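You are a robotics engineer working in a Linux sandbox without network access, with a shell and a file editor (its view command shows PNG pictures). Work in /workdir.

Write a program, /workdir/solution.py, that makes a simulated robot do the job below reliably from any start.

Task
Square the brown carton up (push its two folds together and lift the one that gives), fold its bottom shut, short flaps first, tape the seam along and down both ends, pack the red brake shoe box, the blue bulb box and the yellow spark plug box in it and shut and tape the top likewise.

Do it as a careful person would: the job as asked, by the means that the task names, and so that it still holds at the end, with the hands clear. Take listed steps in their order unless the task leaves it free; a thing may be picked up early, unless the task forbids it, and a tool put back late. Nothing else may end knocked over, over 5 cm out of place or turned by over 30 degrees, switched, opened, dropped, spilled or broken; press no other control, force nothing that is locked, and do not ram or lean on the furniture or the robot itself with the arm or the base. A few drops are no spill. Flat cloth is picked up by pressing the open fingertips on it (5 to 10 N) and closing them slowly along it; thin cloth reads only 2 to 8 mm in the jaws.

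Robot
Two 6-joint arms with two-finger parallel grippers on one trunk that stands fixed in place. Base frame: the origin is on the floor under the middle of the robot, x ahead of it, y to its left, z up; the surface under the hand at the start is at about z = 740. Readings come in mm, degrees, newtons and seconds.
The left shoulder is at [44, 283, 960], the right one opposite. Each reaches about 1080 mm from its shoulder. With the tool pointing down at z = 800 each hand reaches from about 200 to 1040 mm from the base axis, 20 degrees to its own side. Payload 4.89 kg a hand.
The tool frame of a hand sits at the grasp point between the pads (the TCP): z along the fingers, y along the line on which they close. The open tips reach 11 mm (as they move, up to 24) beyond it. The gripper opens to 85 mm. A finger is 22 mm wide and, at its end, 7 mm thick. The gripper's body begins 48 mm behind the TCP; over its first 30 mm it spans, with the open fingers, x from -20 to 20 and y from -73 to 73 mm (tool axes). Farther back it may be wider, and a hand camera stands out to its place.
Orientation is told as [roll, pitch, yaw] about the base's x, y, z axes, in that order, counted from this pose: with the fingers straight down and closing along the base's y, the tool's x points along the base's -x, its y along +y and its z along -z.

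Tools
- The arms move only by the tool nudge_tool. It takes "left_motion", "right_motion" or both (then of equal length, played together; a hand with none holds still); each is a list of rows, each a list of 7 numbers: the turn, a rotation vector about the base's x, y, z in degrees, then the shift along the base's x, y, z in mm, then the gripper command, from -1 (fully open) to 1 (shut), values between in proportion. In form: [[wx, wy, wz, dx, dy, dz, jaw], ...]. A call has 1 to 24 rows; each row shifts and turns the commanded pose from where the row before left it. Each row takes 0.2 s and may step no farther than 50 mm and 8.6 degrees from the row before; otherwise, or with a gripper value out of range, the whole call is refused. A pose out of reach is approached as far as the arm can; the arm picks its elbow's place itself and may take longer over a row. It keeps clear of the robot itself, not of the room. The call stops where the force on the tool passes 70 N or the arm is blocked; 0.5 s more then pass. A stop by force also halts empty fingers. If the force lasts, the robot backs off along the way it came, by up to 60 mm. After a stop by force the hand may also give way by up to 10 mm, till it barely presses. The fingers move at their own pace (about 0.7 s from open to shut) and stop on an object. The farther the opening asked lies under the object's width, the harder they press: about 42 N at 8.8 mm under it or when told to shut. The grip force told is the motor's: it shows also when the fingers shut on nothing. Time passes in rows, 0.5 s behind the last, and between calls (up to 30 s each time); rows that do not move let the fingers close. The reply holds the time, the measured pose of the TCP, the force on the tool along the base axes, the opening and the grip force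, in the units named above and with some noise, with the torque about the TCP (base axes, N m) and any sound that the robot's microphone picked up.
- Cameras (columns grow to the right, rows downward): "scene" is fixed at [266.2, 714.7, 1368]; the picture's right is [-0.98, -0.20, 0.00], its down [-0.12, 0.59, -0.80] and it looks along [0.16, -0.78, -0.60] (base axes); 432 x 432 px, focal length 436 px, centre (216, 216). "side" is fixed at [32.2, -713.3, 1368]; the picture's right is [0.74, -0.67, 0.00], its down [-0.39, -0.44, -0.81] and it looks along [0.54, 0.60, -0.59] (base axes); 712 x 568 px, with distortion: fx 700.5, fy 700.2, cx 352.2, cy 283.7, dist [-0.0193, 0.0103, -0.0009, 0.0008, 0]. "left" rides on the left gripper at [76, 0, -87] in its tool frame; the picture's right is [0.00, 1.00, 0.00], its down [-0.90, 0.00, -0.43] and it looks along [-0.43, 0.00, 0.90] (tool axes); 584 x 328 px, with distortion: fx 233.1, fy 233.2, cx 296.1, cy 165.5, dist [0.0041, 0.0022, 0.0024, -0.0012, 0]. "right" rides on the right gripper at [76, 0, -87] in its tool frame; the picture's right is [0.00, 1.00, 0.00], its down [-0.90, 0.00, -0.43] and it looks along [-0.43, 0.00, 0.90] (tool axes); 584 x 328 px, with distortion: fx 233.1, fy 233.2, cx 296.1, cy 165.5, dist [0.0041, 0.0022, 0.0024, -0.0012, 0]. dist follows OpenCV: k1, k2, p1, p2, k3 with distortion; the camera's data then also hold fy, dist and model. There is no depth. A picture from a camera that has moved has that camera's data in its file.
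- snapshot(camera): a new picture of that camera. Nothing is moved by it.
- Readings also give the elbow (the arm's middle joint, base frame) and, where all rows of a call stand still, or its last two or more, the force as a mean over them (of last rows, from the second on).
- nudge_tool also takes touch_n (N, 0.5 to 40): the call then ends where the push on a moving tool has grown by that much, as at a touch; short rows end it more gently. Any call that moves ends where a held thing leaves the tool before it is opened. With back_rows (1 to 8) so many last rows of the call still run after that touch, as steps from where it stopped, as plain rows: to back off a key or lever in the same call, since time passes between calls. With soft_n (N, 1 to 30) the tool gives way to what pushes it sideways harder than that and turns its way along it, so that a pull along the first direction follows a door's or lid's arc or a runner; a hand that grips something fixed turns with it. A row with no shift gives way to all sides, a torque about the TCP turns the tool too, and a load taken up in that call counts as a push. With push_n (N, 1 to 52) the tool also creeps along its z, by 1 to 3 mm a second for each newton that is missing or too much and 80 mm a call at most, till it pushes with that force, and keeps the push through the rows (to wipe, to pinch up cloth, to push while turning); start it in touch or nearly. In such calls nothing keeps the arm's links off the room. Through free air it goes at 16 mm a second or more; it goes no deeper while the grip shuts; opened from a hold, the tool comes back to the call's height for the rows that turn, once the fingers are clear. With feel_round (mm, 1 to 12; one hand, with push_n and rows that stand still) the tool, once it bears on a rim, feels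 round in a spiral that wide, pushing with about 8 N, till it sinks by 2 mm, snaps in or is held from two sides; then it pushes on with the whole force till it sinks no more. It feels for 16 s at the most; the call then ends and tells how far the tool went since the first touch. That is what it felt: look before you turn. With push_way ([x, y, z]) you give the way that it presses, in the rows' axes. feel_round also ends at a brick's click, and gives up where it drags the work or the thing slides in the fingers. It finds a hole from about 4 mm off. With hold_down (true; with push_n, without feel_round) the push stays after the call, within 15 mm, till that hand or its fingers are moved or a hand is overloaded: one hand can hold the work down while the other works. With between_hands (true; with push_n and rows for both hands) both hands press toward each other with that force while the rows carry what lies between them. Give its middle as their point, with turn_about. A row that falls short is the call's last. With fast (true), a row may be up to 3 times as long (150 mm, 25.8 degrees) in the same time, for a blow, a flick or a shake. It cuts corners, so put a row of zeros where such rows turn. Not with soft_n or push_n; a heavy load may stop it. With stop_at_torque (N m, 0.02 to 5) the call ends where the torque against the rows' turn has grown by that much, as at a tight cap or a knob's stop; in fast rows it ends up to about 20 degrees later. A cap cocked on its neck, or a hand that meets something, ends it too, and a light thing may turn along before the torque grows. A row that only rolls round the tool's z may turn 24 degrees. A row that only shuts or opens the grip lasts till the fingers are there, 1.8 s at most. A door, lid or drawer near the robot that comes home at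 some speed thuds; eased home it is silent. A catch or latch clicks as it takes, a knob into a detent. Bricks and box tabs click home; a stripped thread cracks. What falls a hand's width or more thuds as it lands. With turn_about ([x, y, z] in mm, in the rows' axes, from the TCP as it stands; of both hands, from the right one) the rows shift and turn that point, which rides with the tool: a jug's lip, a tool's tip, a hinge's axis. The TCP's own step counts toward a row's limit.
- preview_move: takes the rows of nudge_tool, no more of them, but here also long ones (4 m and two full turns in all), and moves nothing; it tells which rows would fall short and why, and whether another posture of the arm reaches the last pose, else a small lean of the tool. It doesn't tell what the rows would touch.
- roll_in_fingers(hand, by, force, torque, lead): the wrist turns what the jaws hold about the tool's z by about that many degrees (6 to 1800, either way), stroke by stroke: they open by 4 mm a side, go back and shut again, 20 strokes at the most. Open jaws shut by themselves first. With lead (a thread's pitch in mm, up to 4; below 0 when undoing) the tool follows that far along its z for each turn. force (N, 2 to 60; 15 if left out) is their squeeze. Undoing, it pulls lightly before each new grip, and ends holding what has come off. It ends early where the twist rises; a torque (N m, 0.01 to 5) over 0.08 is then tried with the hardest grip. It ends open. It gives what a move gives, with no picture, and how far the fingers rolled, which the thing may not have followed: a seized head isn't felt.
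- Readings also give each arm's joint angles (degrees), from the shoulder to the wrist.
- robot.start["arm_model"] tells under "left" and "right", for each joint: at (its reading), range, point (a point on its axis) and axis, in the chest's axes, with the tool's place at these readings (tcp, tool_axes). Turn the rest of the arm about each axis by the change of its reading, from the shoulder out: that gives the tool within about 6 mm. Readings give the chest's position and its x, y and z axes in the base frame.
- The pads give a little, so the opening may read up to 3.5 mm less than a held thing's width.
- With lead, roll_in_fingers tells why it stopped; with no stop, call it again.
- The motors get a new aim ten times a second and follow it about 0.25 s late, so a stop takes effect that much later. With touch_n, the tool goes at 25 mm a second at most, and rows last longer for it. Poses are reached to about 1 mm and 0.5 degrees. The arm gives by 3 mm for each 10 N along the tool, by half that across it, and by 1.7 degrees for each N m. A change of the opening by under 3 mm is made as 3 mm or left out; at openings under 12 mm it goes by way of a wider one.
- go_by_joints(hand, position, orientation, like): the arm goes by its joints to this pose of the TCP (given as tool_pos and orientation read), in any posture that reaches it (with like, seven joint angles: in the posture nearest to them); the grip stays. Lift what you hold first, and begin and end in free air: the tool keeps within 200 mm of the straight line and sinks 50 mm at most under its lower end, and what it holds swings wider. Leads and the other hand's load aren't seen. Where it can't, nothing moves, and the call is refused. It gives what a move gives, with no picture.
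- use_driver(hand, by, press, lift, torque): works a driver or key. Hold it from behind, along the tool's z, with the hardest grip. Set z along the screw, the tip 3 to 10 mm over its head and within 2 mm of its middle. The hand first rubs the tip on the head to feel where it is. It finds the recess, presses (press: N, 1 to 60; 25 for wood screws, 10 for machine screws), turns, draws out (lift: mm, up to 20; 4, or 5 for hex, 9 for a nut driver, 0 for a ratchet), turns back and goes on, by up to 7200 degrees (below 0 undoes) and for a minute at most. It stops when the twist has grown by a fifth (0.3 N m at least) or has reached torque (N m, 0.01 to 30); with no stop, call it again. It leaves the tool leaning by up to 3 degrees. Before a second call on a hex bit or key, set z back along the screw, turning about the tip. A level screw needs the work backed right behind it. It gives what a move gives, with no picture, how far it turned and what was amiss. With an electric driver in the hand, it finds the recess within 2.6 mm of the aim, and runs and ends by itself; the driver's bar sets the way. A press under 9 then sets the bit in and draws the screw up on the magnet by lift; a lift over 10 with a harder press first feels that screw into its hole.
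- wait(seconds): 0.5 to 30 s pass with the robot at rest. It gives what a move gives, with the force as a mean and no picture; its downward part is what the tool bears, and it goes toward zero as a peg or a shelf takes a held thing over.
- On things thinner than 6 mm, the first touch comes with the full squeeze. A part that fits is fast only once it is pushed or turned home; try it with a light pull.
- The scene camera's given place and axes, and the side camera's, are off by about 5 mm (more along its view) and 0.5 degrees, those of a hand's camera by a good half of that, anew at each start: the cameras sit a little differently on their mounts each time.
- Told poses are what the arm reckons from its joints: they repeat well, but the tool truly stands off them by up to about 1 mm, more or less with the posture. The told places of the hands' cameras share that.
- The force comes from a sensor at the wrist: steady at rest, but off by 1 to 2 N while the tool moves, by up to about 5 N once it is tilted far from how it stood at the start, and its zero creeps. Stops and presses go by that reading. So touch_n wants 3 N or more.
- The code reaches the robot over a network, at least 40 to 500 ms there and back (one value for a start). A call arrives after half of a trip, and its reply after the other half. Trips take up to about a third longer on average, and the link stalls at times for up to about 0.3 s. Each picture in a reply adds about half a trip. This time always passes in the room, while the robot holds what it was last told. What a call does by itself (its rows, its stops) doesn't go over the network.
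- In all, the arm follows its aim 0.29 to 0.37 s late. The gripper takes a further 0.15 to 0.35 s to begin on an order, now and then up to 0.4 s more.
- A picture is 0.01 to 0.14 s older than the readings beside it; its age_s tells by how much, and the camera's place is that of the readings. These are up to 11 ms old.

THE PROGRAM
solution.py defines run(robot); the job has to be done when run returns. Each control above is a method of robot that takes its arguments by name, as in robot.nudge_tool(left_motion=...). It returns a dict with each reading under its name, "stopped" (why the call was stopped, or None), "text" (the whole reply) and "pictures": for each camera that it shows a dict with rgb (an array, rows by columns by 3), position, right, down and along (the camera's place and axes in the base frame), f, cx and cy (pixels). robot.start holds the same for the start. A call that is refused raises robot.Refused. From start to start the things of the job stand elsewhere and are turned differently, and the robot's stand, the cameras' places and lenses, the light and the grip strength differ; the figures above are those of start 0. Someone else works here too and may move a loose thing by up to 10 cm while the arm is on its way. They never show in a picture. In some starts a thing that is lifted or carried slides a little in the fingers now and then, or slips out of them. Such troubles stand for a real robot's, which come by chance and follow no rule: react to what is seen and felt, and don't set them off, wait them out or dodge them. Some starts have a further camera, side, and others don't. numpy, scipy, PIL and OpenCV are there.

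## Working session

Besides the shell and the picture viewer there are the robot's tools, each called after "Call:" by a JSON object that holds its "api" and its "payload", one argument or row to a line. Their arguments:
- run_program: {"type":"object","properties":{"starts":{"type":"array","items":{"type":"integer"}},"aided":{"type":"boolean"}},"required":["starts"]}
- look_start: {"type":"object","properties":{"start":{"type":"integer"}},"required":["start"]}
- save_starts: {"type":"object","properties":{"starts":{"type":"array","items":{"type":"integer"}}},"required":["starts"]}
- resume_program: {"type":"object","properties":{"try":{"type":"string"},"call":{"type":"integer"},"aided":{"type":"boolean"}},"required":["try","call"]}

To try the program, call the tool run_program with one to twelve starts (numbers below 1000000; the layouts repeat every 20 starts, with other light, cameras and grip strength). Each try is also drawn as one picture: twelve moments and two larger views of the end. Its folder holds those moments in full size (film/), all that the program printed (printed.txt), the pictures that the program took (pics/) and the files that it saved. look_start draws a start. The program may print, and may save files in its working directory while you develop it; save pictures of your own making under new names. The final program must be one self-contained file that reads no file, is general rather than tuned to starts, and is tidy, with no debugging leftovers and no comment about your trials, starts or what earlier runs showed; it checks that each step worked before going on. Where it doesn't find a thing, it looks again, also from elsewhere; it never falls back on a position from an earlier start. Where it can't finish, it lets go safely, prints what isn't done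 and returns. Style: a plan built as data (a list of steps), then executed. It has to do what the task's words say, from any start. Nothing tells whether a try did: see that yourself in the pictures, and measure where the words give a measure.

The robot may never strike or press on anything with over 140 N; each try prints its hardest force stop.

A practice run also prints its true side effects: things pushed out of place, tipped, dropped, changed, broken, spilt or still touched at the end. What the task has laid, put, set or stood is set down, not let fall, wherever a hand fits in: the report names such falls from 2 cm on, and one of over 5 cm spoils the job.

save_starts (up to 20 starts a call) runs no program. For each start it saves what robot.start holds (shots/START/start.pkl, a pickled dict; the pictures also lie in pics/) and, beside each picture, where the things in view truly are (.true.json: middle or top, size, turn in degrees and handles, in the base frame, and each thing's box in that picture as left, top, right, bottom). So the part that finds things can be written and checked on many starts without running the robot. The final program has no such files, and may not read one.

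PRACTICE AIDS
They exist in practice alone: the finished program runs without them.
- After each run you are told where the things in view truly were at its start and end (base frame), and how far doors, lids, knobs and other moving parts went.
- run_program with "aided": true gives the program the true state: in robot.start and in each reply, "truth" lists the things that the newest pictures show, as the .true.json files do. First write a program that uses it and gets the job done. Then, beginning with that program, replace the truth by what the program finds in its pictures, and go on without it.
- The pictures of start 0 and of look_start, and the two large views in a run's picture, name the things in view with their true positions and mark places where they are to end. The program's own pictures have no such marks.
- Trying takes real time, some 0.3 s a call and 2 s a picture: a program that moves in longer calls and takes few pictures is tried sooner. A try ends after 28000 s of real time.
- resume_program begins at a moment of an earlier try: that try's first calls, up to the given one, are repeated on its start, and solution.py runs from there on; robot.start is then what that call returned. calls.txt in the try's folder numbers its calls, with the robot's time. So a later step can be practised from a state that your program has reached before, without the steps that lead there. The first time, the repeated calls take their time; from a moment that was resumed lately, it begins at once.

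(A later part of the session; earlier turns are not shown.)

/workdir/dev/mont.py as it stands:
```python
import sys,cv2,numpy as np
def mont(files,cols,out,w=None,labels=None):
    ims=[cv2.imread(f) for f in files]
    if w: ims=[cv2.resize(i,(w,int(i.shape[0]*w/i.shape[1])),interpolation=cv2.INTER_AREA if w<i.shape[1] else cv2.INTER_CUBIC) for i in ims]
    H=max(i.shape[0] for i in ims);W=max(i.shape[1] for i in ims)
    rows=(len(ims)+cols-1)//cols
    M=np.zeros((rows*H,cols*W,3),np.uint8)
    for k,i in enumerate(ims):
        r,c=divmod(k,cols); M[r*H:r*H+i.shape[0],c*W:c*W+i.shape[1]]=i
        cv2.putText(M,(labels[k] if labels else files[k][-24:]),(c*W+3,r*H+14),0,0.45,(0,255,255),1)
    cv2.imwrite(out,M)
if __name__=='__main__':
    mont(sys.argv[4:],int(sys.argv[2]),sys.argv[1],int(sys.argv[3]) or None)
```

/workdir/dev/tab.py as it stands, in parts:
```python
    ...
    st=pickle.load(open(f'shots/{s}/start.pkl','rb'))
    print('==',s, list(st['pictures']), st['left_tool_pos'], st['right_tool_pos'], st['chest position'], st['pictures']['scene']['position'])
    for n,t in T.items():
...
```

View /tmp/a.png

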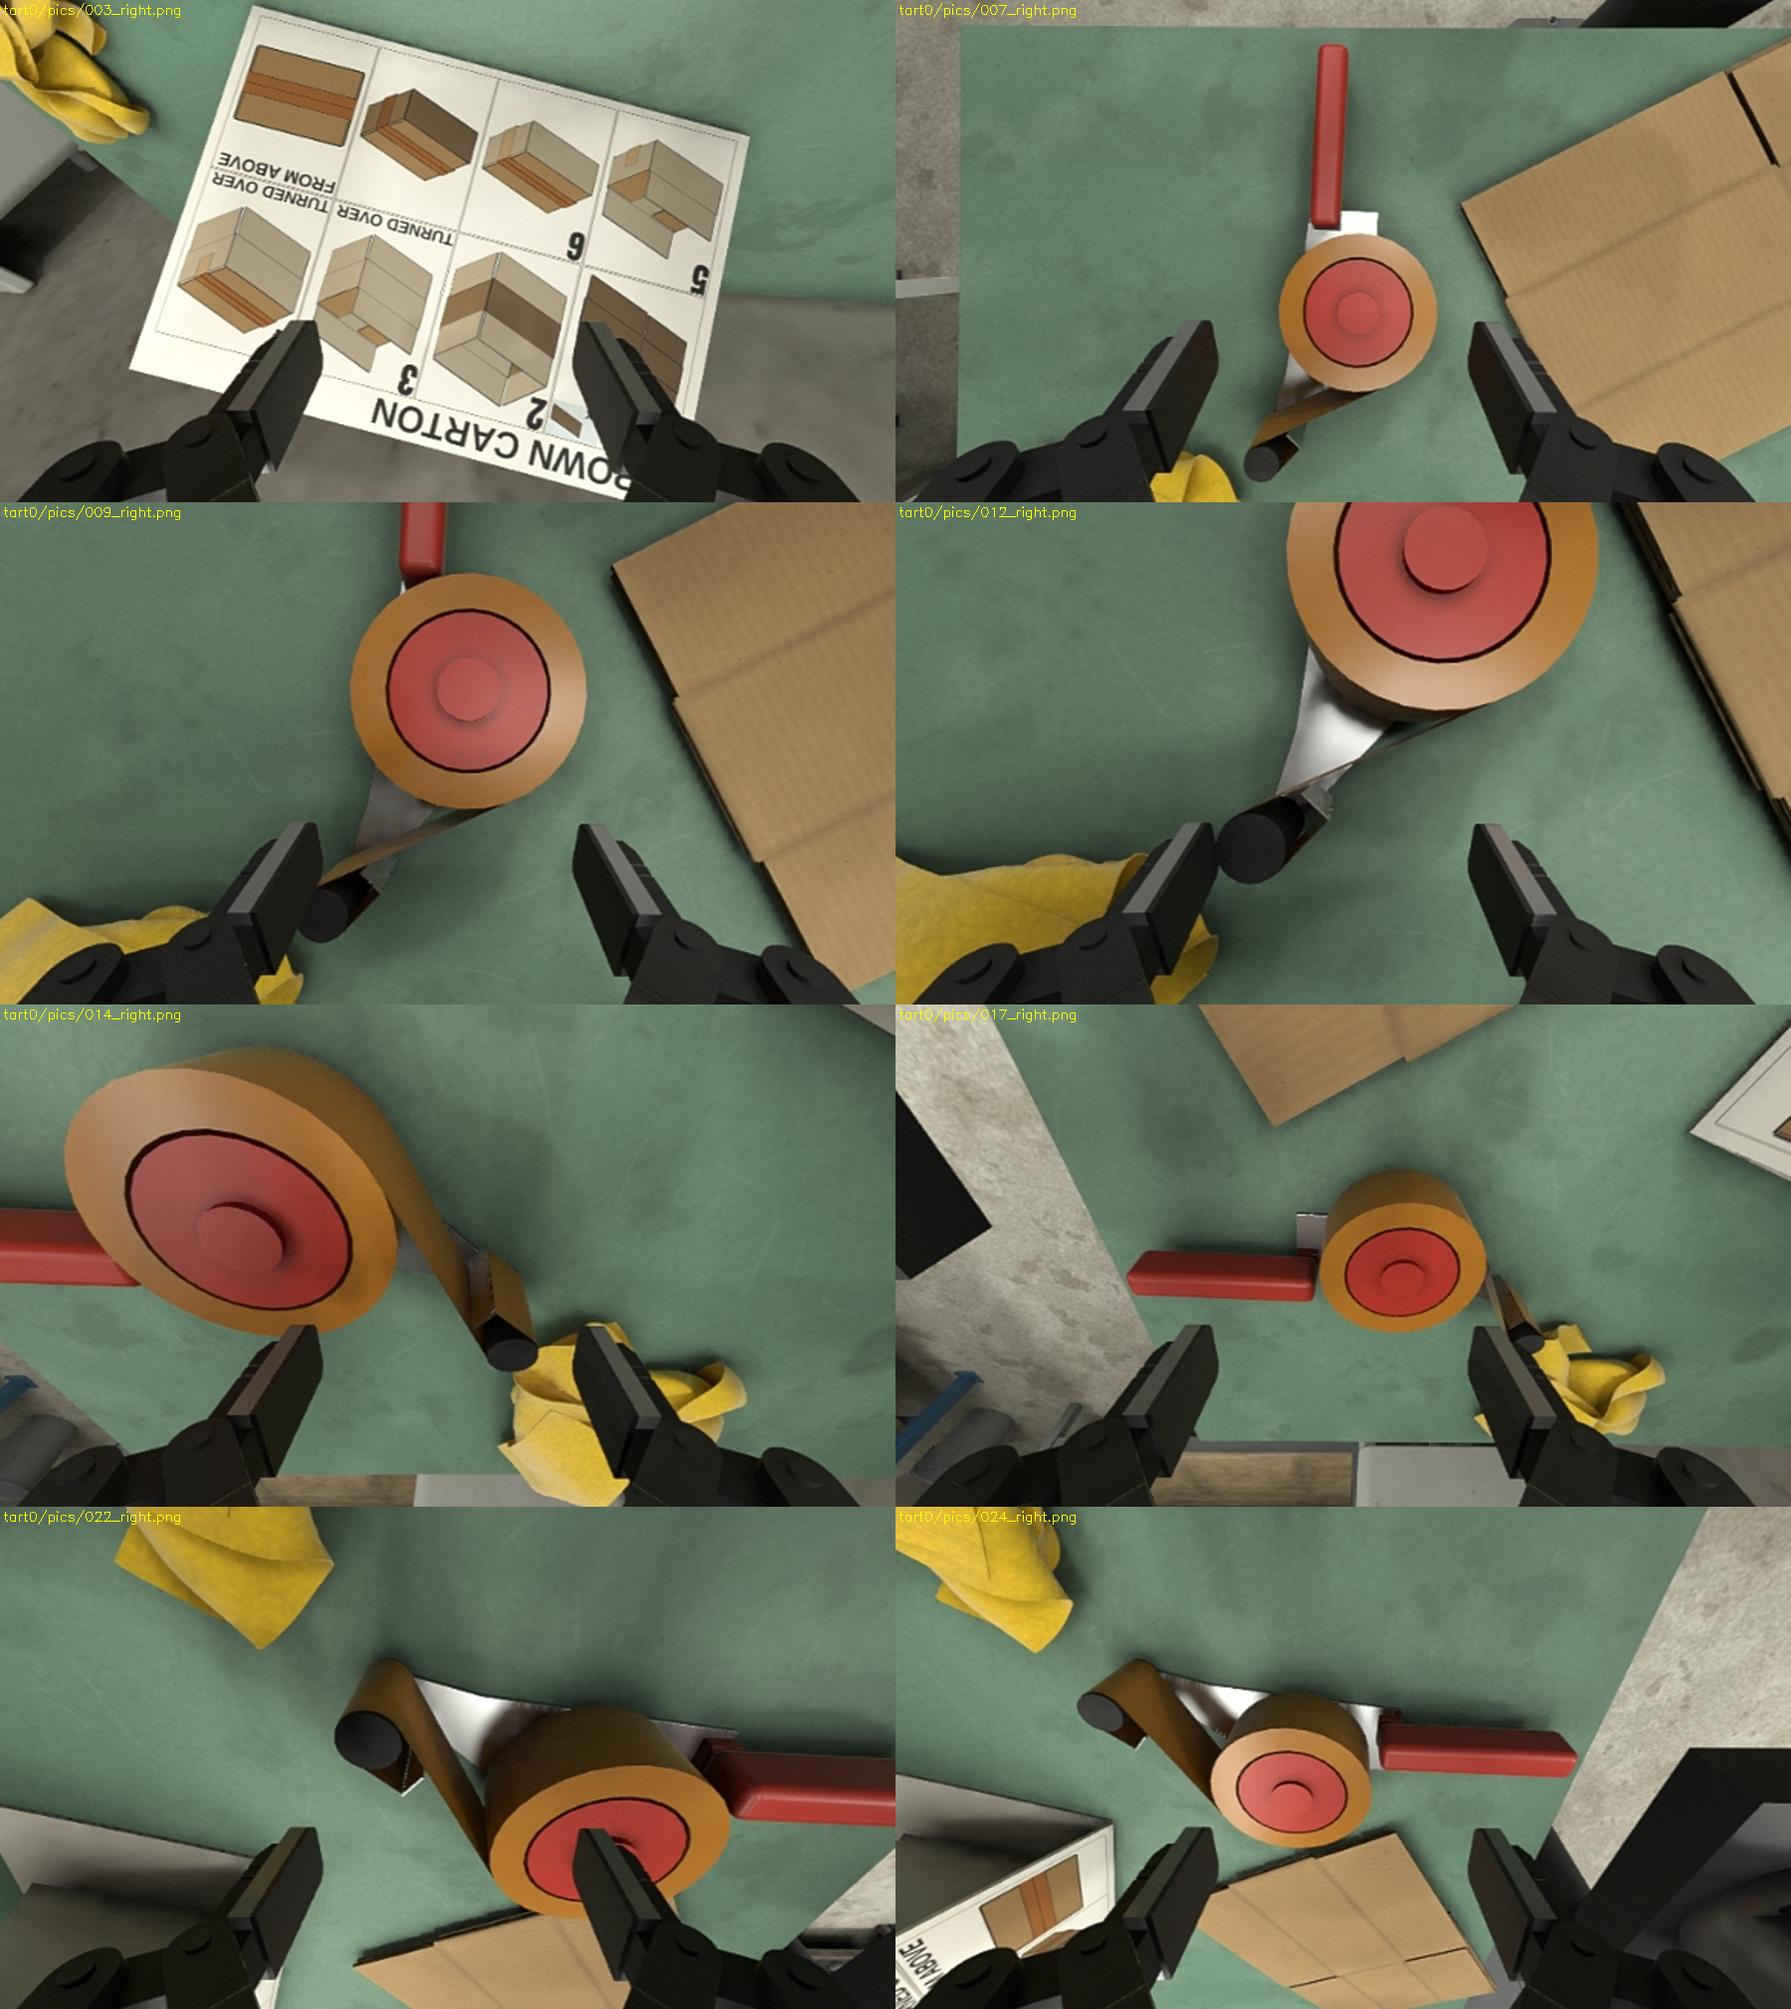

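```bash
cd /workdir; cat > dev/geo.py <<'EOF'
import numpy as np, cv2, pickle, json
def load(path):
    if path.endswith('.pkl'): return pickle.load(open(path,'rb'))
    d=json.load(open(path.replace('.png','.json'))); d={k:(np.array(v) if isinstance(v,list) else v) for k,v in d.items()}
    d['rgb']=cv2.imread(path)[:,:,::-1].copy(); return d
def project(pic,P):
    P=np.asarray(P,float)-pic['position']
    z=P@pic['along']; x=P@pic['right']/z; y=P@pic['down']/z
    if 'dist' in pic:
        k1,k2,p1,p2,k3=pic['dist']; r2=x*x+y*y; g=1+r2*(k1+r2*(k2+r2*k3))
        x,y=x*g+2*p1*x*y+p2*(r2+2*x*x), y*g+p1*(r2+2*y*y)+2*p2*x*y
    return np.stack([pic['cx']+pic['f']*x, pic['cy']+pic.get('fy',pic['f'])*y],-1)
def ortho(pic,o,ex,ey,w,h,res,grid=10):
    """o: centre; ex: picture right; ey: picture up"""
    a=(np.arange(int(w/res))*res-w/2); b=(h/2-np.arange(int(h/res))*res)
    P=np.asarray(o,float)+a[None,:,None]*np.asarray(ex,float)+b[:,None,None]*np.asarray(ey,float)
    uv=project(pic,P).astype(np.float32)-0.5
    im=cv2.remap(pic['rgb'][:,:,::-1],uv[...,0],uv[...,1],cv2.INTER_CUBIC)
    if grid:
        ov=im.copy()
        for t in np.arange(-1000,1000,grid):
            c=int((t+w/2)/res); r=int((h/2-t)/res)
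            cv2.line(ov,(c,0),(c,im.shape[0]),(255,255,0),1); cv2.line(ov,(0,r),(im.shape[1],r),(255,255,0),1)
        im=cv2.addWeighted(ov,0.25,im,0.75,0)
        for t in np.arange(-1000,1000,grid*2):
            c=int((t+w/2)/res); r=int((h/2-t)/res)
            cv2.putText(im,str(t),(c+1,10),0,0.35,(255,255,255),1); cv2.putText(im,str(t),(0,r-1),0,0.35,(255,255,255),1)
    return im
EOF
cat > /tmp/t.py <<'EOF'
import sys; sys.path.insert(0,'/workdir/dev')
from geo import *
D='/workdir/runs/002_start0/'
ims=[]
p=load(D+'gun0.pkl')
a=ortho(p,[440,-560,793],[1,0,0],[0,1,0],340,160,0.25)
p=load(D+'gun2.pkl'); p['rgb']=np.clip((p['rgb']/255.)**0.55*255,0,255).astype(np.uint8)
b=ortho(p,[560,-590,793],[1,0,0],[0,1,0],170,120,0.125*2/1)
p=load(D+'gun5.pkl'); p['rgb']=np.clip((p['rgb']/255.)**0.55*255,0,255).astype(np.uint8)
c=ortho(p,[560,-590,793],[1,0,0],[0,1,0],170,120,0.25)
p=load(D+'gun3.pkl'); d=cv2.resize(np.clip((p['rgb'][120:260,260:400,::-1]/255.)**0.55*255,0,255).astype(np.uint8),(680,680),interpolation=cv2.INTER_CUBIC)
p=load(D+'gun6.pkl'); e=cv2.resize(np.clip((p['rgb'][80:220,190:330,::-1]/255.)**0.55*255,0,255).astype(np.uint8),(680,680),interpolation=cv2.INTER_CUBIC)
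cv2.imwrite('/tmp/a.png',np.vstack([a,np.hstack([b,c]),np.hstack([d,e])]))
p=load(D+'leaf.pkl'); cv2.imwrite('/tmp/b.png',cv2.resize(p['rgb'][::-1,::-1,::-1][:,80:520],None,fx=3,fy=3,interpolation=cv2.INTER_CUBIC))
EOF
python3 /tmp/t.py
```

```text
(no output)
```

View /tmp/a.png

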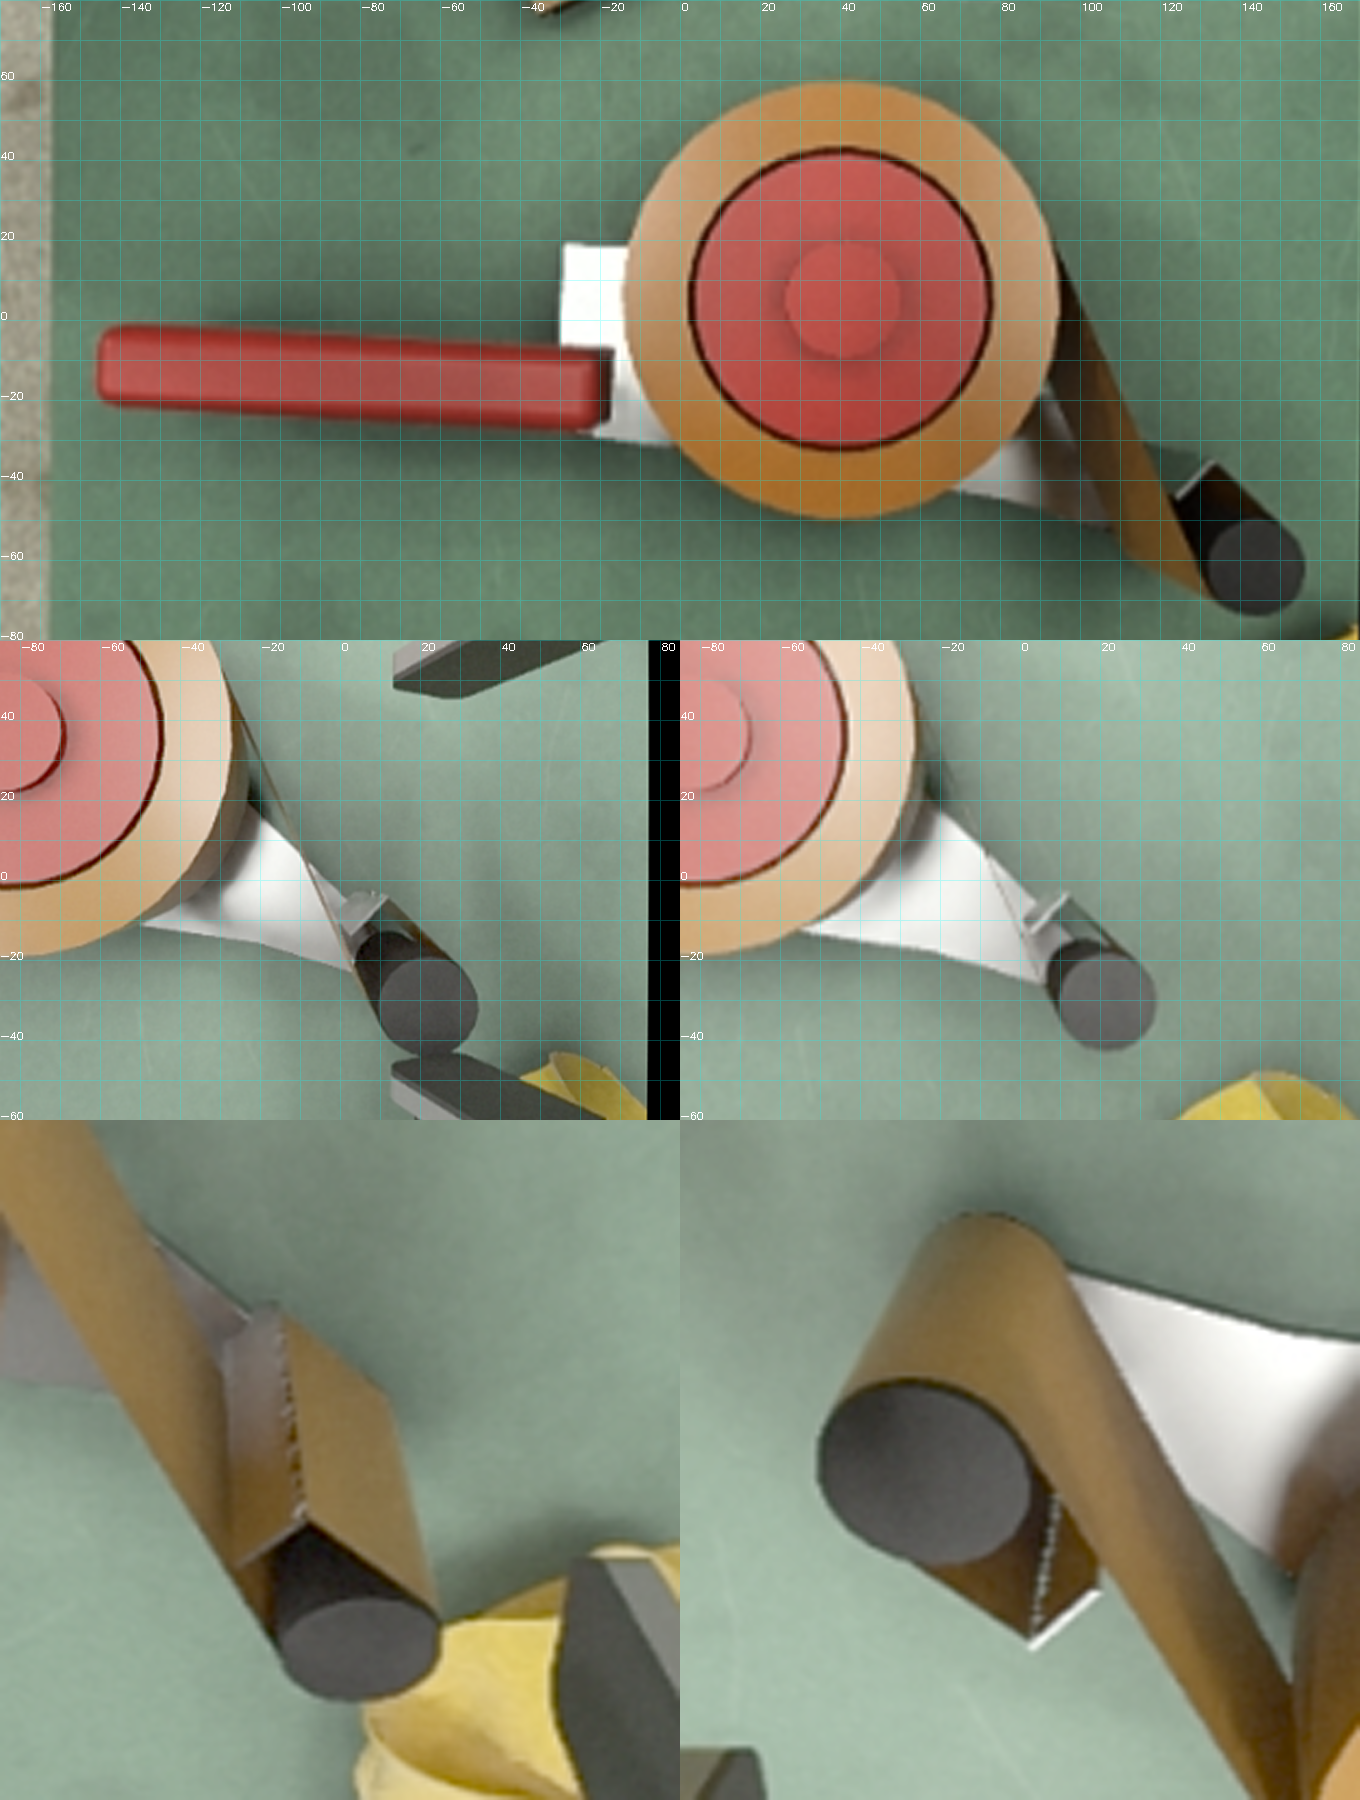

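View /tmp/b.png

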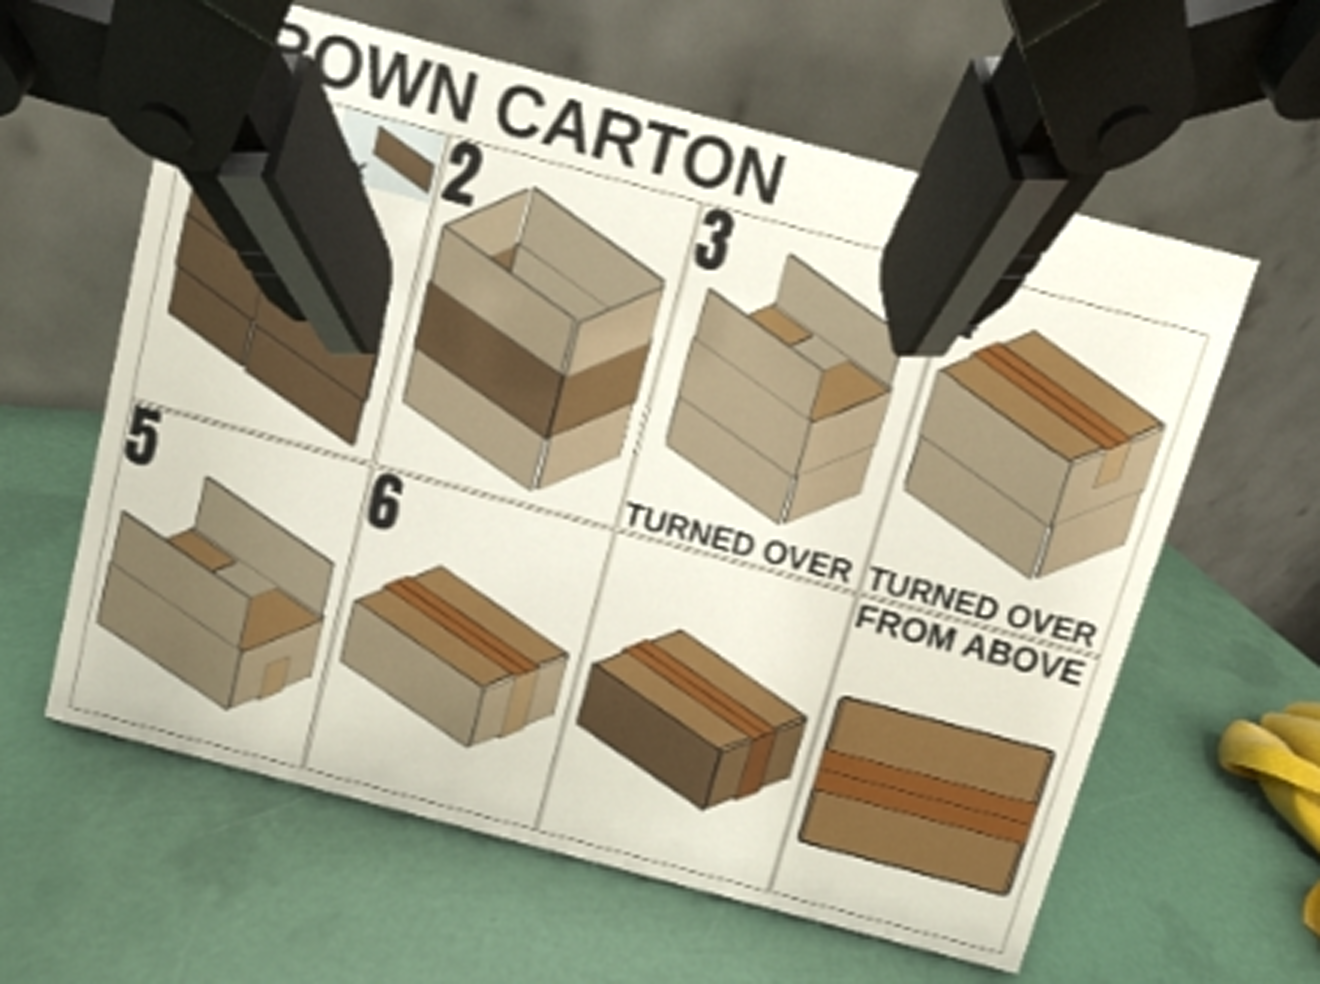

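```bash
cd /workdir; cat > dev/lib.py <<'EOF'
import numpy as np, cv2, json, pickle
from scipy.spatial.transform import Rotation as Rot
R0=np.diag([-1.,1.,-1.])
X,Y,Z=np.eye(3)
def A(*v): return np.array(v,float)
def unit(v):
    v=np.asarray(v,float); return v/np.linalg.norm(v)
def rot(axis,deg): return Rot.from_rotvec(unit(axis)*np.radians(deg)).as_matrix()
def rotvec(R): return Rot.from_matrix(R).as_rotvec(degrees=True)
def from_rpy(o): return Rot.from_euler('xyz',o,degrees=True).as_matrix()@R0
def to_rpy(R): return Rot.from_matrix(R@R0.T).as_euler('xyz',degrees=True)
def frame(z,x):
    z=unit(z); x=np.asarray(x,float); x=unit(x-z*(x@z)); return np.column_stack([x,np.cross(z,x),z])
def sind(a): return np.sin(np.radians(a))
def cosd(a): return np.cos(np.radians(a))
def wrap(a,mid=0): return (a-mid+180)%360-180+mid
def heading(a): return A(cosd(a),sind(a),0)
MIR=np.diag([1.,-1.,1.])
LIM=np.array([[-170,170],[-95,112],[2,164],[-66,273],[-170,170],[-175,175]],float)
def ik(h,p,R,flip=False):
    if h=='left': p=MIR@p; R=MIR@R@MIR
    W=p-242*R[:,2]-A(60,-420,960); r=np.hypot(W[0],W[1])
    if r<135: return None
    q1=np.degrees(np.arctan2(W[1],W[0])-np.arcsin(134/r))
    B=rot(Z,-q1); W=B@W; R=B@R; z=R[:,2]
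    q6=np.degrees(np.arccos(np.clip(z[1],-1,1)))*(-1 if flip else 1)
    if abs(sind(q6))<1e-3: return None
    d=np.cross(z,Y)/sind(q6); P=W-100*d; D=np.hypot(P[0],P[2])
    c=(D*D-425**2-392**2)/(2*425*392)
    if abs(c)>1: return None
    q4=np.degrees(np.arccos(c)); q2=np.degrees(np.arctan2(P[0],P[2])-np.arctan2(392*sind(q4),425+392*c))
    q5=wrap(q2+q4-np.degrees(np.arctan2(-d[2],d[0])),103.5)
    q7=np.degrees(np.arctan2(np.cross(-d,R[:,0])@z,-d@R[:,0]))
    return A(wrap(q1),wrap(q2),q4,q5,q6,q7)
def chain(h,q):
    B=rot(Z,q[0]); o=A(60,-420,960); u=A(sind(q[1]),0,cosd(q[1])); f=A(sind(q[1]+q[2]),0,cosd(q[1]+q[2]))
    F=rot(Y,q[1]+q[2]-q[3]); d=F@X; z=F@A(0,cosd(q[4]),-sind(q[4]))
    e=425*u; w=e+392*f; w2=w+134*Y; w3=w2+100*d
    pts=dict(sh=138*Y,e1=e+138*Y,e2=e+7*Y,w1=w+7*Y,w2=w2,w3=w3,tcp=w3+242*z)
    pts={k:o+B@v for k,v in pts.items()}; R=B@frame(z,rot(z,q[5])@-d)
    if h=='left': pts={k:MIR@v for k,v in pts.items()}; R=MIR@R@MIR
    return pts,R
def look_pose(target,direction,dist,xhint):
    Rc=frame(direction,xhint); R=Rc@rot(Y,25.53); cam=np.asarray(target)-unit(direction)*dist
    return cam-R@A(76,0,-87),R
def jaw_for(w): return 1-2*w/85.
HANDS=('left','right')
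class Bot:
    def __init__(s,robot):
        s.r=robot; s.last=robot.start; s.cmd={h:s.pose(h) for h in HANDS}
        s.jaw={h:(-1 if s.last[h+'_grip_width']>80 else 1) for h in HANDS}; s.T={}; s.take(s.last)
    def take(s,r):
        s.last=r
        for t in r.get('truth',[]) or []: s.T[t['name'].replace('brown carton ','')]=t
    def pose(s,h): return np.array(s.last[h+'_tool_pos'],float), from_rpy(s.last[h+'_orientation'])
    def force(s,h): return np.array(s.last[h+'_wrist_force'])
    def show(s,tag,hs=HANDS):
        L=s.last
        print(tag,'t=%.1f'%L['t'],*[ '| %s p%s e%s F%s M%s w%.1f'%(h[0],np.round(L[h+'_tool_pos']).astype(int).tolist(),np.round(s.pose(h)[0]-s.cmd[h][0],1).tolist(),L[h+'_wrist_force'],L[h+'_wrist_torque'],L[h+'_grip_width']) for h in hs], L['stopped'] or '', *[l for l in L['text'].split('\n') if 'sound' in l or 'hear' in l])
    def go(s,left=None,right=None,step=45,ang=8,**k):
        """left/right: lists of (p,R[,jaw]) of equal length"""
        W={h:w for h,w in (('left',left),('right',right)) if w is not None}
        W={h:([w] if isinstance(w,tuple) else w) for h,w in W.items()}
        cur=dict(s.cmd); jaw=dict(s.jaw); seq=[]
        for i in range(max(len(w) for w in W.values())):
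            D={}
            for h,w in W.items():
                t=w[min(i,len(w)-1)]
                p=cur[h][0] if t[0] is None else np.asarray(t[0],float); R=cur[h][1] if t[1] is None else t[1]
                if len(t)>2: jaw[h]=t[2]
                D[h]=(p-cur[h][0],rotvec(R@cur[h][1].T))
            n=int(max(1,*[np.ceil(max(np.linalg.norm(d)/step,np.linalg.norm(w)/ang)-1e-6) for d,w in D.values()]))
            for j in range(n):
                row={}
                for h,(d,w) in D.items():
                    cur[h]=(cur[h][0]+d/n,Rot.from_rotvec(w/n,degrees=True).as_matrix()@cur[h][1])
                    row[h]=([*map(float,w/n),*map(float,d/n),float(jaw[h])],cur[h])
                seq.append(row)
        for i in range(0,len(seq),24):
            part=seq[i:i+24]
            s.take(s.r.nudge_tool(**{h+'_motion':[r[h][0] for r in part] for h in W},**k))
            for h in W: s.cmd[h]=part[-1][h][1]; s.jaw[h]=part[-1][h][0][6]
            if s.last['stopped'] or 'push_n' in k or 'soft_n' in k:
                for h in W: s.cmd[h]=s.pose(h)
            if s.last['stopped']: break
        return s.last
    def move(s,h,p,R=None,jaw=None,**k): return s.go(**{h:(p,R) if jaw is None else (p,R,jaw)},**k)
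    def by(s,h,d,**k): return s.move(h,s.cmd[h][0]+np.asarray(d,float),**k)
    def grip(s,h,j,n=1): return s.go(**{h:[(None,None,j)]*n})
    def wait(s,t=0.5): s.take(s.r.wait(seconds=t))
    def joints(s,h,p,R,flip=False):
        q=ik(h,p,R,flip); like=[q[0],q[1],0,*q[2:]]
        s.take(s.r.go_by_joints(hand=h,position=list(map(float,p)),orientation=list(map(float,to_rpy(R))),like=list(map(float,like)))); s.cmd[h]=(np.array(p,float),R)
    def snap(s,c,name=None):
        r=s.r.snapshot(camera=c); s.take(r); pic=r['pictures'][c]
        if name:
            cv2.imwrite(name+'.png',pic['rgb'][:,:,::-1])
            json.dump({**{k:(v.tolist() if isinstance(v,np.ndarray) else v) for k,v in pic.items() if k!='rgb'},'truth':r.get('truth'),'read':{k:v for k,v in r.items() if k.startswith(('left_','right_'))}},open(name+'.json','w'))
        return pic
    def tr(s,*names):
        for n,t in s.T.items():
            if any(k in n for k in names): print('    ',n,t.get('centre'),*[(k,t[k]) for k in ('now','yaw','tilt','handles','foot_top_z') if k in t and not (k=='handles' and 'flap' in n)])
    def angles(s): print('    ',s.T.get('brown carton',{}).get('centre'),s.T.get('brown carton',{}).get('yaw'),s.T.get('brown carton',{}).get('tilt'),{''.join(w[0] for w in n.split()):t['now'] for n,t in s.T.items() if 'now' in t and t in s.last['truth']})
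EOF
cat > dev/mk.sh <<'EOF'
#!/bin/bash
# usage: mk.sh  < experiment body
cd /workdir; cat dev/lib.py > solution.py; cat >> solution.py; python3 -m py_compile solution.py
EOF
chmod +x dev/mk.sh
python3 - <<'EOF'
import sys; sys.path.insert(0,'/workdir/dev')
from lib import *
print(ik('right',A(548.8,-596.8,835.1),from_rpy([0.0, -11.0, 89.8])), [-39.0, 19.6, 0.0, 115.1, 127.7, 81.4, -129.3])
print(ik('left',A(647.1, 214.9, 993.1),from_rpy([0.0, 0, -0.1])), [6.8, 18.7, 0.0, 90.2, 109.0, 90.0, 6.8])
q=ik('left',A(647.1, 214.9, 993.1),from_rpy([10.0, 20, 30]),True); print(q); p,R=chain('left',q); print(p['tcp'],to_rpy(R))
EOF
dev/mk.sh <<'EOF'
def run(robot):
    b=Bot(robot); h='right'
    g=b.T['red tape gun']; a=heading(g['yaw']); H=np.array(g['handles'][0])
    b.move(h,A(560,-420,900),R0,1); b.show('shut',[h]); b.wait(1); b.show('w',[h])
    b.move(h,A(620,-440,775)); b.show('near',[h])
    b.by(h,[0,0,-30],touch_n=5); b.show('touch',[h]); print(b.last['text'])
    b.wait(1); b.show('w',[h])
    b.by(h,[0,0,-3]); b.show('-3',[h]); b.by(h,[0,0,0]); b.show('0',[h]); b.by(h,[0,0,0]); b.show('0',[h]); b.by(h,[0,0,-2]); b.show('-2',[h]); b.by(h,[0,0,2]); b.show('+2',[h])
    b.by(h,[0,0,130]); b.show('up',[h]); b.wait(1); b.show('w',[h])
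    R=frame(-Z,-a); P=H+55*a
    b.move(h,P+[0,0,100],R,jaw_for(55)); b.wait(1); b.show('over',[h]); b.snap(h,'g0')
    b.move(h,P+[0,0,-3],step=30); b.show('at',[h]); b.grip(h,1); b.show('grip',[h]); print(b.last['right_finger_force']); b.snap(h,'g1')
    b.by(h,[0,0,10],step=5); b.show('lift',[h]); b.by(h,[0,0,90],step=20); b.wait(1); b.show('lift',[h]); b.snap(h,'g2'); b.snap('side','s2'); b.tr('gun')
    b.wait(5); b.snap('side','s3'); b.tr('gun')
EOF
```

```text
[ -38.97511781   19.55387609  115.15031865  127.7635211    81.44512324
 -129.29487344] [-39.0, 19.6, 0.0, 115.1, 127.7, 81.4, -129.3]
[  6.8134218   18.74179552  90.21834905 108.96014457  90.
   6.7134218 ] [6.8, 18.7, 0.0, 90.2, 109.0, 90.0, 6.8]
NoneTraceback (most recent call last):
  File "<stdin>", line 5, in <module>
  File "/workdir/dev/lib.py", line 36, in chain
    B=rot(Z,q[0]); o=A(60,-420,960); u=A(sind(q[1]),0,cosd(q[1])); f=A(sind(q[1]+q[2]),0,cosd(q[1]+q[2]))
            ~^^^
TypeError: 'NoneType' object is not subscriptable
```

Call:
{"api": "run_program", "payload": {
  "starts": [0],
  "aided": true
}}

```text
start 0: the program ran to its end; ended at 35 s after 25 calls; force stops 0; side effects: parcel gun is still touched; picture: runs/003_start0/film.png
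truly, at the start (base frame, mm): brown carton middle [386.0, -152.0, 742.0], turned -63.0 degrees; red brake shoe box middle [491.0, 324.0, 776.0], turned 26.0 degrees; brown carton inside top [347.0, -172.0, 828.0], turned -63.0 degrees; blue bulb box middle [524.0, 240.0, 780.0], turned 22.0 degrees; yellow spark plug box middle [556.0, 162.0, 771.0], turned 19.0 degrees; spares board middle [524.0, 240.0, 749.0], turned 22.0 degrees; water tub middle [816.0, 300.0, 767.0], turned -90.0 degrees; brown carton back top flap middle [547.0, -261.0, 752.0], turned to 0.0 degrees (shut 90.0, open 0.0); carton leaflet middle [819.0, -310.0, 873.0], turned -111.0 degrees; brown carton back wall middle [464.0, -303.0, 752.0], turned to 178.0 degrees (shut 90.0, open 0.0); brown carton front top flap middle [470.0, -109.0, 742.0], turned to 0.0 degrees (shut 90.0, open 0.0); brown carton back bottom flap middle [380.0, -346.0, 752.0], turned to 0.0 degrees (shut 90.0, open 0.0); brown carton right bottom flap middle [399.0, -376.0, 745.0], turned to -0.0 degrees (shut 90.0, open 0.0); brown carton left top flap middle [450.0, -80.0, 749.0], turned to 0.0 degrees (shut 90.0, open 0.0); brown carton left wall middle [370.0, -121.0, 749.0], turned to 2.0 degrees (shut 90.0, open 0.0); red tape gun middle [439.0, -561.0, 769.0], turned -3.0 degrees
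truly, at the end (base frame, mm): brown carton middle [386.0, -152.0, 742.0], turned -63.0 degrees; red brake shoe box middle [491.0, 324.0, 776.0], turned 26.0 degrees; brown carton inside top [347.0, -172.0, 828.0], turned -63.0 degrees; blue bulb box middle [524.0, 240.0, 780.0], turned 22.0 degrees; yellow spark plug box middle [556.0, 162.0, 771.0], turned 19.0 degrees; red tape gun middle [439.0, -561.0, 867.0], turned -3.0 degrees; brown carton right bottom flap middle [399.0, -376.0, 745.0], turned to -0.0 degrees (shut 90.0, open 0.0); brown carton back bottom flap middle [380.0, -346.0, 752.0], turned to 0.0 degrees (shut 90.0, open 0.0); spares board middle [524.0, 240.0, 749.0], turned 22.0 degrees; brown carton right wall middle [480.0, -335.0, 745.0], turned to 2.0 degrees (shut 90.0, open 0.0); brown carton back wall middle [464.0, -303.0, 752.0], turned to 178.0 degrees (shut 90.0, open 0.0); water tub middle [816.0, 300.0, 767.0], turned -90.0 degrees; yellow duster middle [659.0, -743.0, 762.0], its own corners [[718.0, -720.0, 745.0], [765.0, -784.0, 757.0], [609.0, -685.0, 783.0], [654.0, -653.0, 741.0]], 20% lying open; brown carton right top flap middle [560.0, -294.0, 745.0], turned to -0.0 degrees (shut 90.0, open 0.0); brown carton back top flap middle [547.0, -261.0, 752.0], turned to 0.0 degrees (shut 90.0, open 0.0); brown carton front bottom flap middle [303.0, -195.0, 742.0], turned to 0.0 degrees (shut 90.0, open 0.0)
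truly, parts that move: brown carton back top flap turns from 90 (shut) to 0 (open) degrees: 0 at the start, 0 to 0 on the way, 0 at the end; brown carton back wall turns from 90 (shut) to 0 (open) degrees: 178 at the start, 178 to 178 on the way, 178 at the end; brown carton front top flap turns from 90 (shut) to 0 (open) degrees: 0 at the start, 0 to 0 on the way, 0 at the end; brown carton back bottom flap turns from 90 (shut) to 0 (open) degrees: 0 at the start, 0 to 0 on the way, 0 at the end; brown carton right bottom flap turns from 90 (shut) to 0 (open) degrees: -0 at the start, -0 to -0 on the way, -0 at the end; brown carton left top flap turns from 90 (shut) to 0 (open) degrees: 0 at the start, 0 to 0 on the way, 0 at the end; brown carton left wall turns from 90 (shut) to 0 (open) degrees: 2 at the start, 2 to 2 on the way, 2 at the end; brown carton front bottom flap turns from 90 (shut) to 0 (open) degrees: 0 at the start, 0 to 0 on the way, 0 at the end
 lies on the row's line, as far along as the tool got
t: 6.7
left_tool_pos: [647.2, 214.9, 993.1]
left_orientation: [0.0, 0.0, -0.1]
left_wrist_force: [0.0, -0.5, -0.2]
left_wrist_torque: [0.09, -0.03, 0.01]
left_grip_width: 85.3
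left_finger_force: 0.1
left_joint angles: [6.8, 18.7, 0.0, 90.2, 109.0, 90.0, 6.8]
left_elbow: [195.1, 397.0, 1363.1]
right_tool_pos: [619.8, -440.2, 764.0]
right_orientation: [0.1, 0.1, 0.0]
right_wrist_force: [-0.2, -0.5, 1.6]
right_wrist_torque: [0.05, -0.09, 0.02]
right_grip_width: 0.0
right_finger_force: 32.1
right_joint angles: [-15.9, 30.7, 0.0, 113.8, 144.3, 89.9, -16.0]
right_elbow: [270.8, -473.0, 1325.1]
right joints allow a turn about the tool's z of: [190.0, -160.0]
chest position: [0.1, 0.2, 960.1]
chest axes: [[1.0, 0.0, 0.0], [0.0, 1.0, 0.0], [0.0, 0.0, 1.0]]
stopped in row 1 (right hand): the force on the tool changed by as much as was asked; the commanded pose now lies on the row's line, as far along as the tool got
w t=8.3 | r p[620, -440, 764] e[0.0, 0.0, 0.0] F[-0.6, -0.6, 0.8] M[0.06, -0.07, 0.02] w0.0 
-3 t=9.3 | r p[620, -440, 764] e[0.0, 0.0, 3.0] F[-2.6, 0.0, 7.9] M[0.04, -0.05, 0.01] w0.0 
0 t=10.4 | r p[620, -440, 764] e[0.0, 0.0, 3.0] F[-2.5, -0.1, 7.8] M[0.05, -0.04, 0.0] w0.0 
0 t=11.5 | r p[620, -440, 764] e[0.0, 0.0, 3.0] F[-2.6, -0.1, 7.7] M[0.04, -0.05, 0.02] w0.0 
-2 t=12.5 | r p[620, -440, 764] e[0.0, 0.0, 4.9] F[-3.8, 0.3, 12.8] M[0.03, -0.01, 0.01] w0.0 
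+2 t=13.6 | r p[620, -440, 764] e[0.0, 0.0, 2.9] F[-2.4, 0.0, 8.0] M[0.04, -0.02, 0.03] w0.0 
up t=15.1 | r p[620, -440, 890] e[0.1, 0.2, -0.5] F[-0.4, -0.4, -0.5] M[0.05, -0.07, -0.02] w0.0 
w t=16.7 | r p[620, -440, 890] e[0.2, 0.3, -0.6] F[-0.4, -0.4, -0.6] M[0.05, -0.05, -0.01] w0.0 
over t=20.4 | r p[401, -576, 869] e[0.7, 0.4, -0.2] F[0.2, -0.1, 0.0] M[0.01, 0.02, 0.0] w55.1 
at t=22.3 | r p[400, -575, 766] e[0.2, 0.8, -0.4] F[-0.2, -0.5, 0.1] M[0.05, -0.04, 0.01] w55.1 
grip t=23.9 | r p[401, -576, 768] e[0.7, -0.1, 2.0] F[-0.3, -1.2, 5.4] M[0.26, 0.15, 0.05] w21.9 
42.0
lift t=25.5 | r p[400, -576, 775] e[-0.1, 0.2, -1.0] F[-0.5, -0.7, -4.2] M[0.03, 0.2, 0.0] w21.9 
lift t=29.0 | r p[399, -576, 866] e[-0.5, -0.0, -0.1] F[-0.4, -0.2, -5.0] M[-0.04, 0.21, -0.01] w21.9 
     red tape gun [439.0, -561.0, 867.0] ('yaw', -3.0) ('tilt', 0) ('handles', [[345.0, -573.0, 867.0]]) ('foot_top_z', [837.0, 896.0])
     red tape gun [439.0, -561.0, 867.0] ('yaw', -3.0) ('tilt', 0) ('handles', [[345.0, -573.0, 867.0]]) ('foot_top_z', [837.0, 896.0])
```

```bash
cd /workdir; R=runs/003_start0; head -5 $R/printed.txt; python3 dev/mont.py /tmp/a.png 2 700 $R/g0.png $R/g2.png
```

```text
shut t=1.8 | r p[560, -420, 900] e[-0.1, -0.3, 0.3] F[-0.3, -0.3, 0.8] M[0.02, -0.04, 0.01] w0.0 
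w t=3.5 | r p[560, -420, 900] e[-0.2, -0.4, 0.2] F[-0.3, 0.1, 0.6] M[-0.03, -0.04, 0.0] w0.0 
near t=5.1 | r p[620, -440, 775] e[-0.1, -0.2, 0.0] F[-0.3, -0.1, 0.2] M[-0.03, -0.06, 0.01] w0.0 
touch t=6.7 | r p[620, -440, 764] e[0.0, 0.0, 0.0] F[-0.2, -0.5, 1.6] M[0.05, -0.09, 0.02] w0.0 stopped in row 1 (right hand): the force on the tool changed by as much as was asked; the commanded pose now lies on the row's line, as far along as the tool got
t: 6.7
```

View /tmp/a.png

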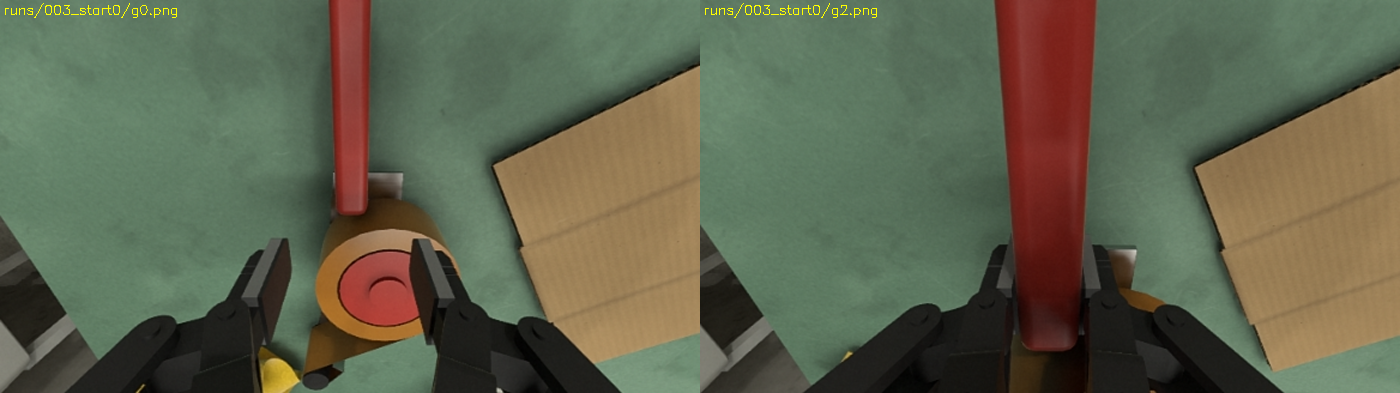

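```bash
cd /workdir; cat >> dev/lib.py <<'EOF'
def tip_len(w): return np.sqrt(56.8**2-(w/2-5.44)**2)-32.2
TABLE=740.
EOF
dev/mk.sh <<'EOF'
def run(robot):
    b=Bot(robot)
    c=b.T['brown carton']; u=heading(c['yaw']); v=np.cross(Z,u); O=A(*c['centre'][:2],TABLE)
    w=60; L=tip_len(w); j=jaw_for(w)
    def hand(side,s,z,t):
        # leading lower edge of the fingertips at O+s*u+z; side=+1 right
        R=frame(-Z*cosd(t)-side*u*sind(t),side*u)
        return (O+s*u+z*Z-R@A(-11,0,L),R,j)
    b.go(left=hand(-1,-135,150,0),right=hand(1,305,150,0)); b.show('over')
    b.go(left=hand(-1,-130,1.5,0),right=hand(1,300,1.5,0),step=30); b.show('down')
    b.go(left=hand(-1,-121,1.5,0),right=hand(1,294,1.5,0)); b.show('in')
    for s in (292,290,288,286):
        b.go(right=hand(1,s,1.5,0)); b.show('s%d'%s)
    b.snap('side','a'); b.angles()
    def st(th):
        t=np.clip(th-55,0,50)
        e=286+min(th,30)/30*4-290
        return hand(-1,-121-max(0,(th-90))*0.3,1.5+22*sind(t),t),hand(1,120+170*cosd(th)+e+max(0,th-90)*0.3,max(1.5,170*sind(th)-6-min(th,30)*0.3),0)
    th0=2
    for th in (5,10,20,45,70,90):
        S=[st(x) for x in np.linspace(th0,th,int((th-th0)/3)+2)[1:]]; th0=th
        b.go(left=[s[0] for s in S],right=[s[1] for s in S]); b.show('th%d'%th); b.snap('side','t%d'%th); b.angles()
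    b.by('right',u*40,step=10); b.show('back'); b.snap('side','u'); b.angles()
    b.by('right',u*60,step=10); b.wait(5); b.show('back'); b.snap('side','v'); b.angles()
EOF
```

```text
(no output)
```

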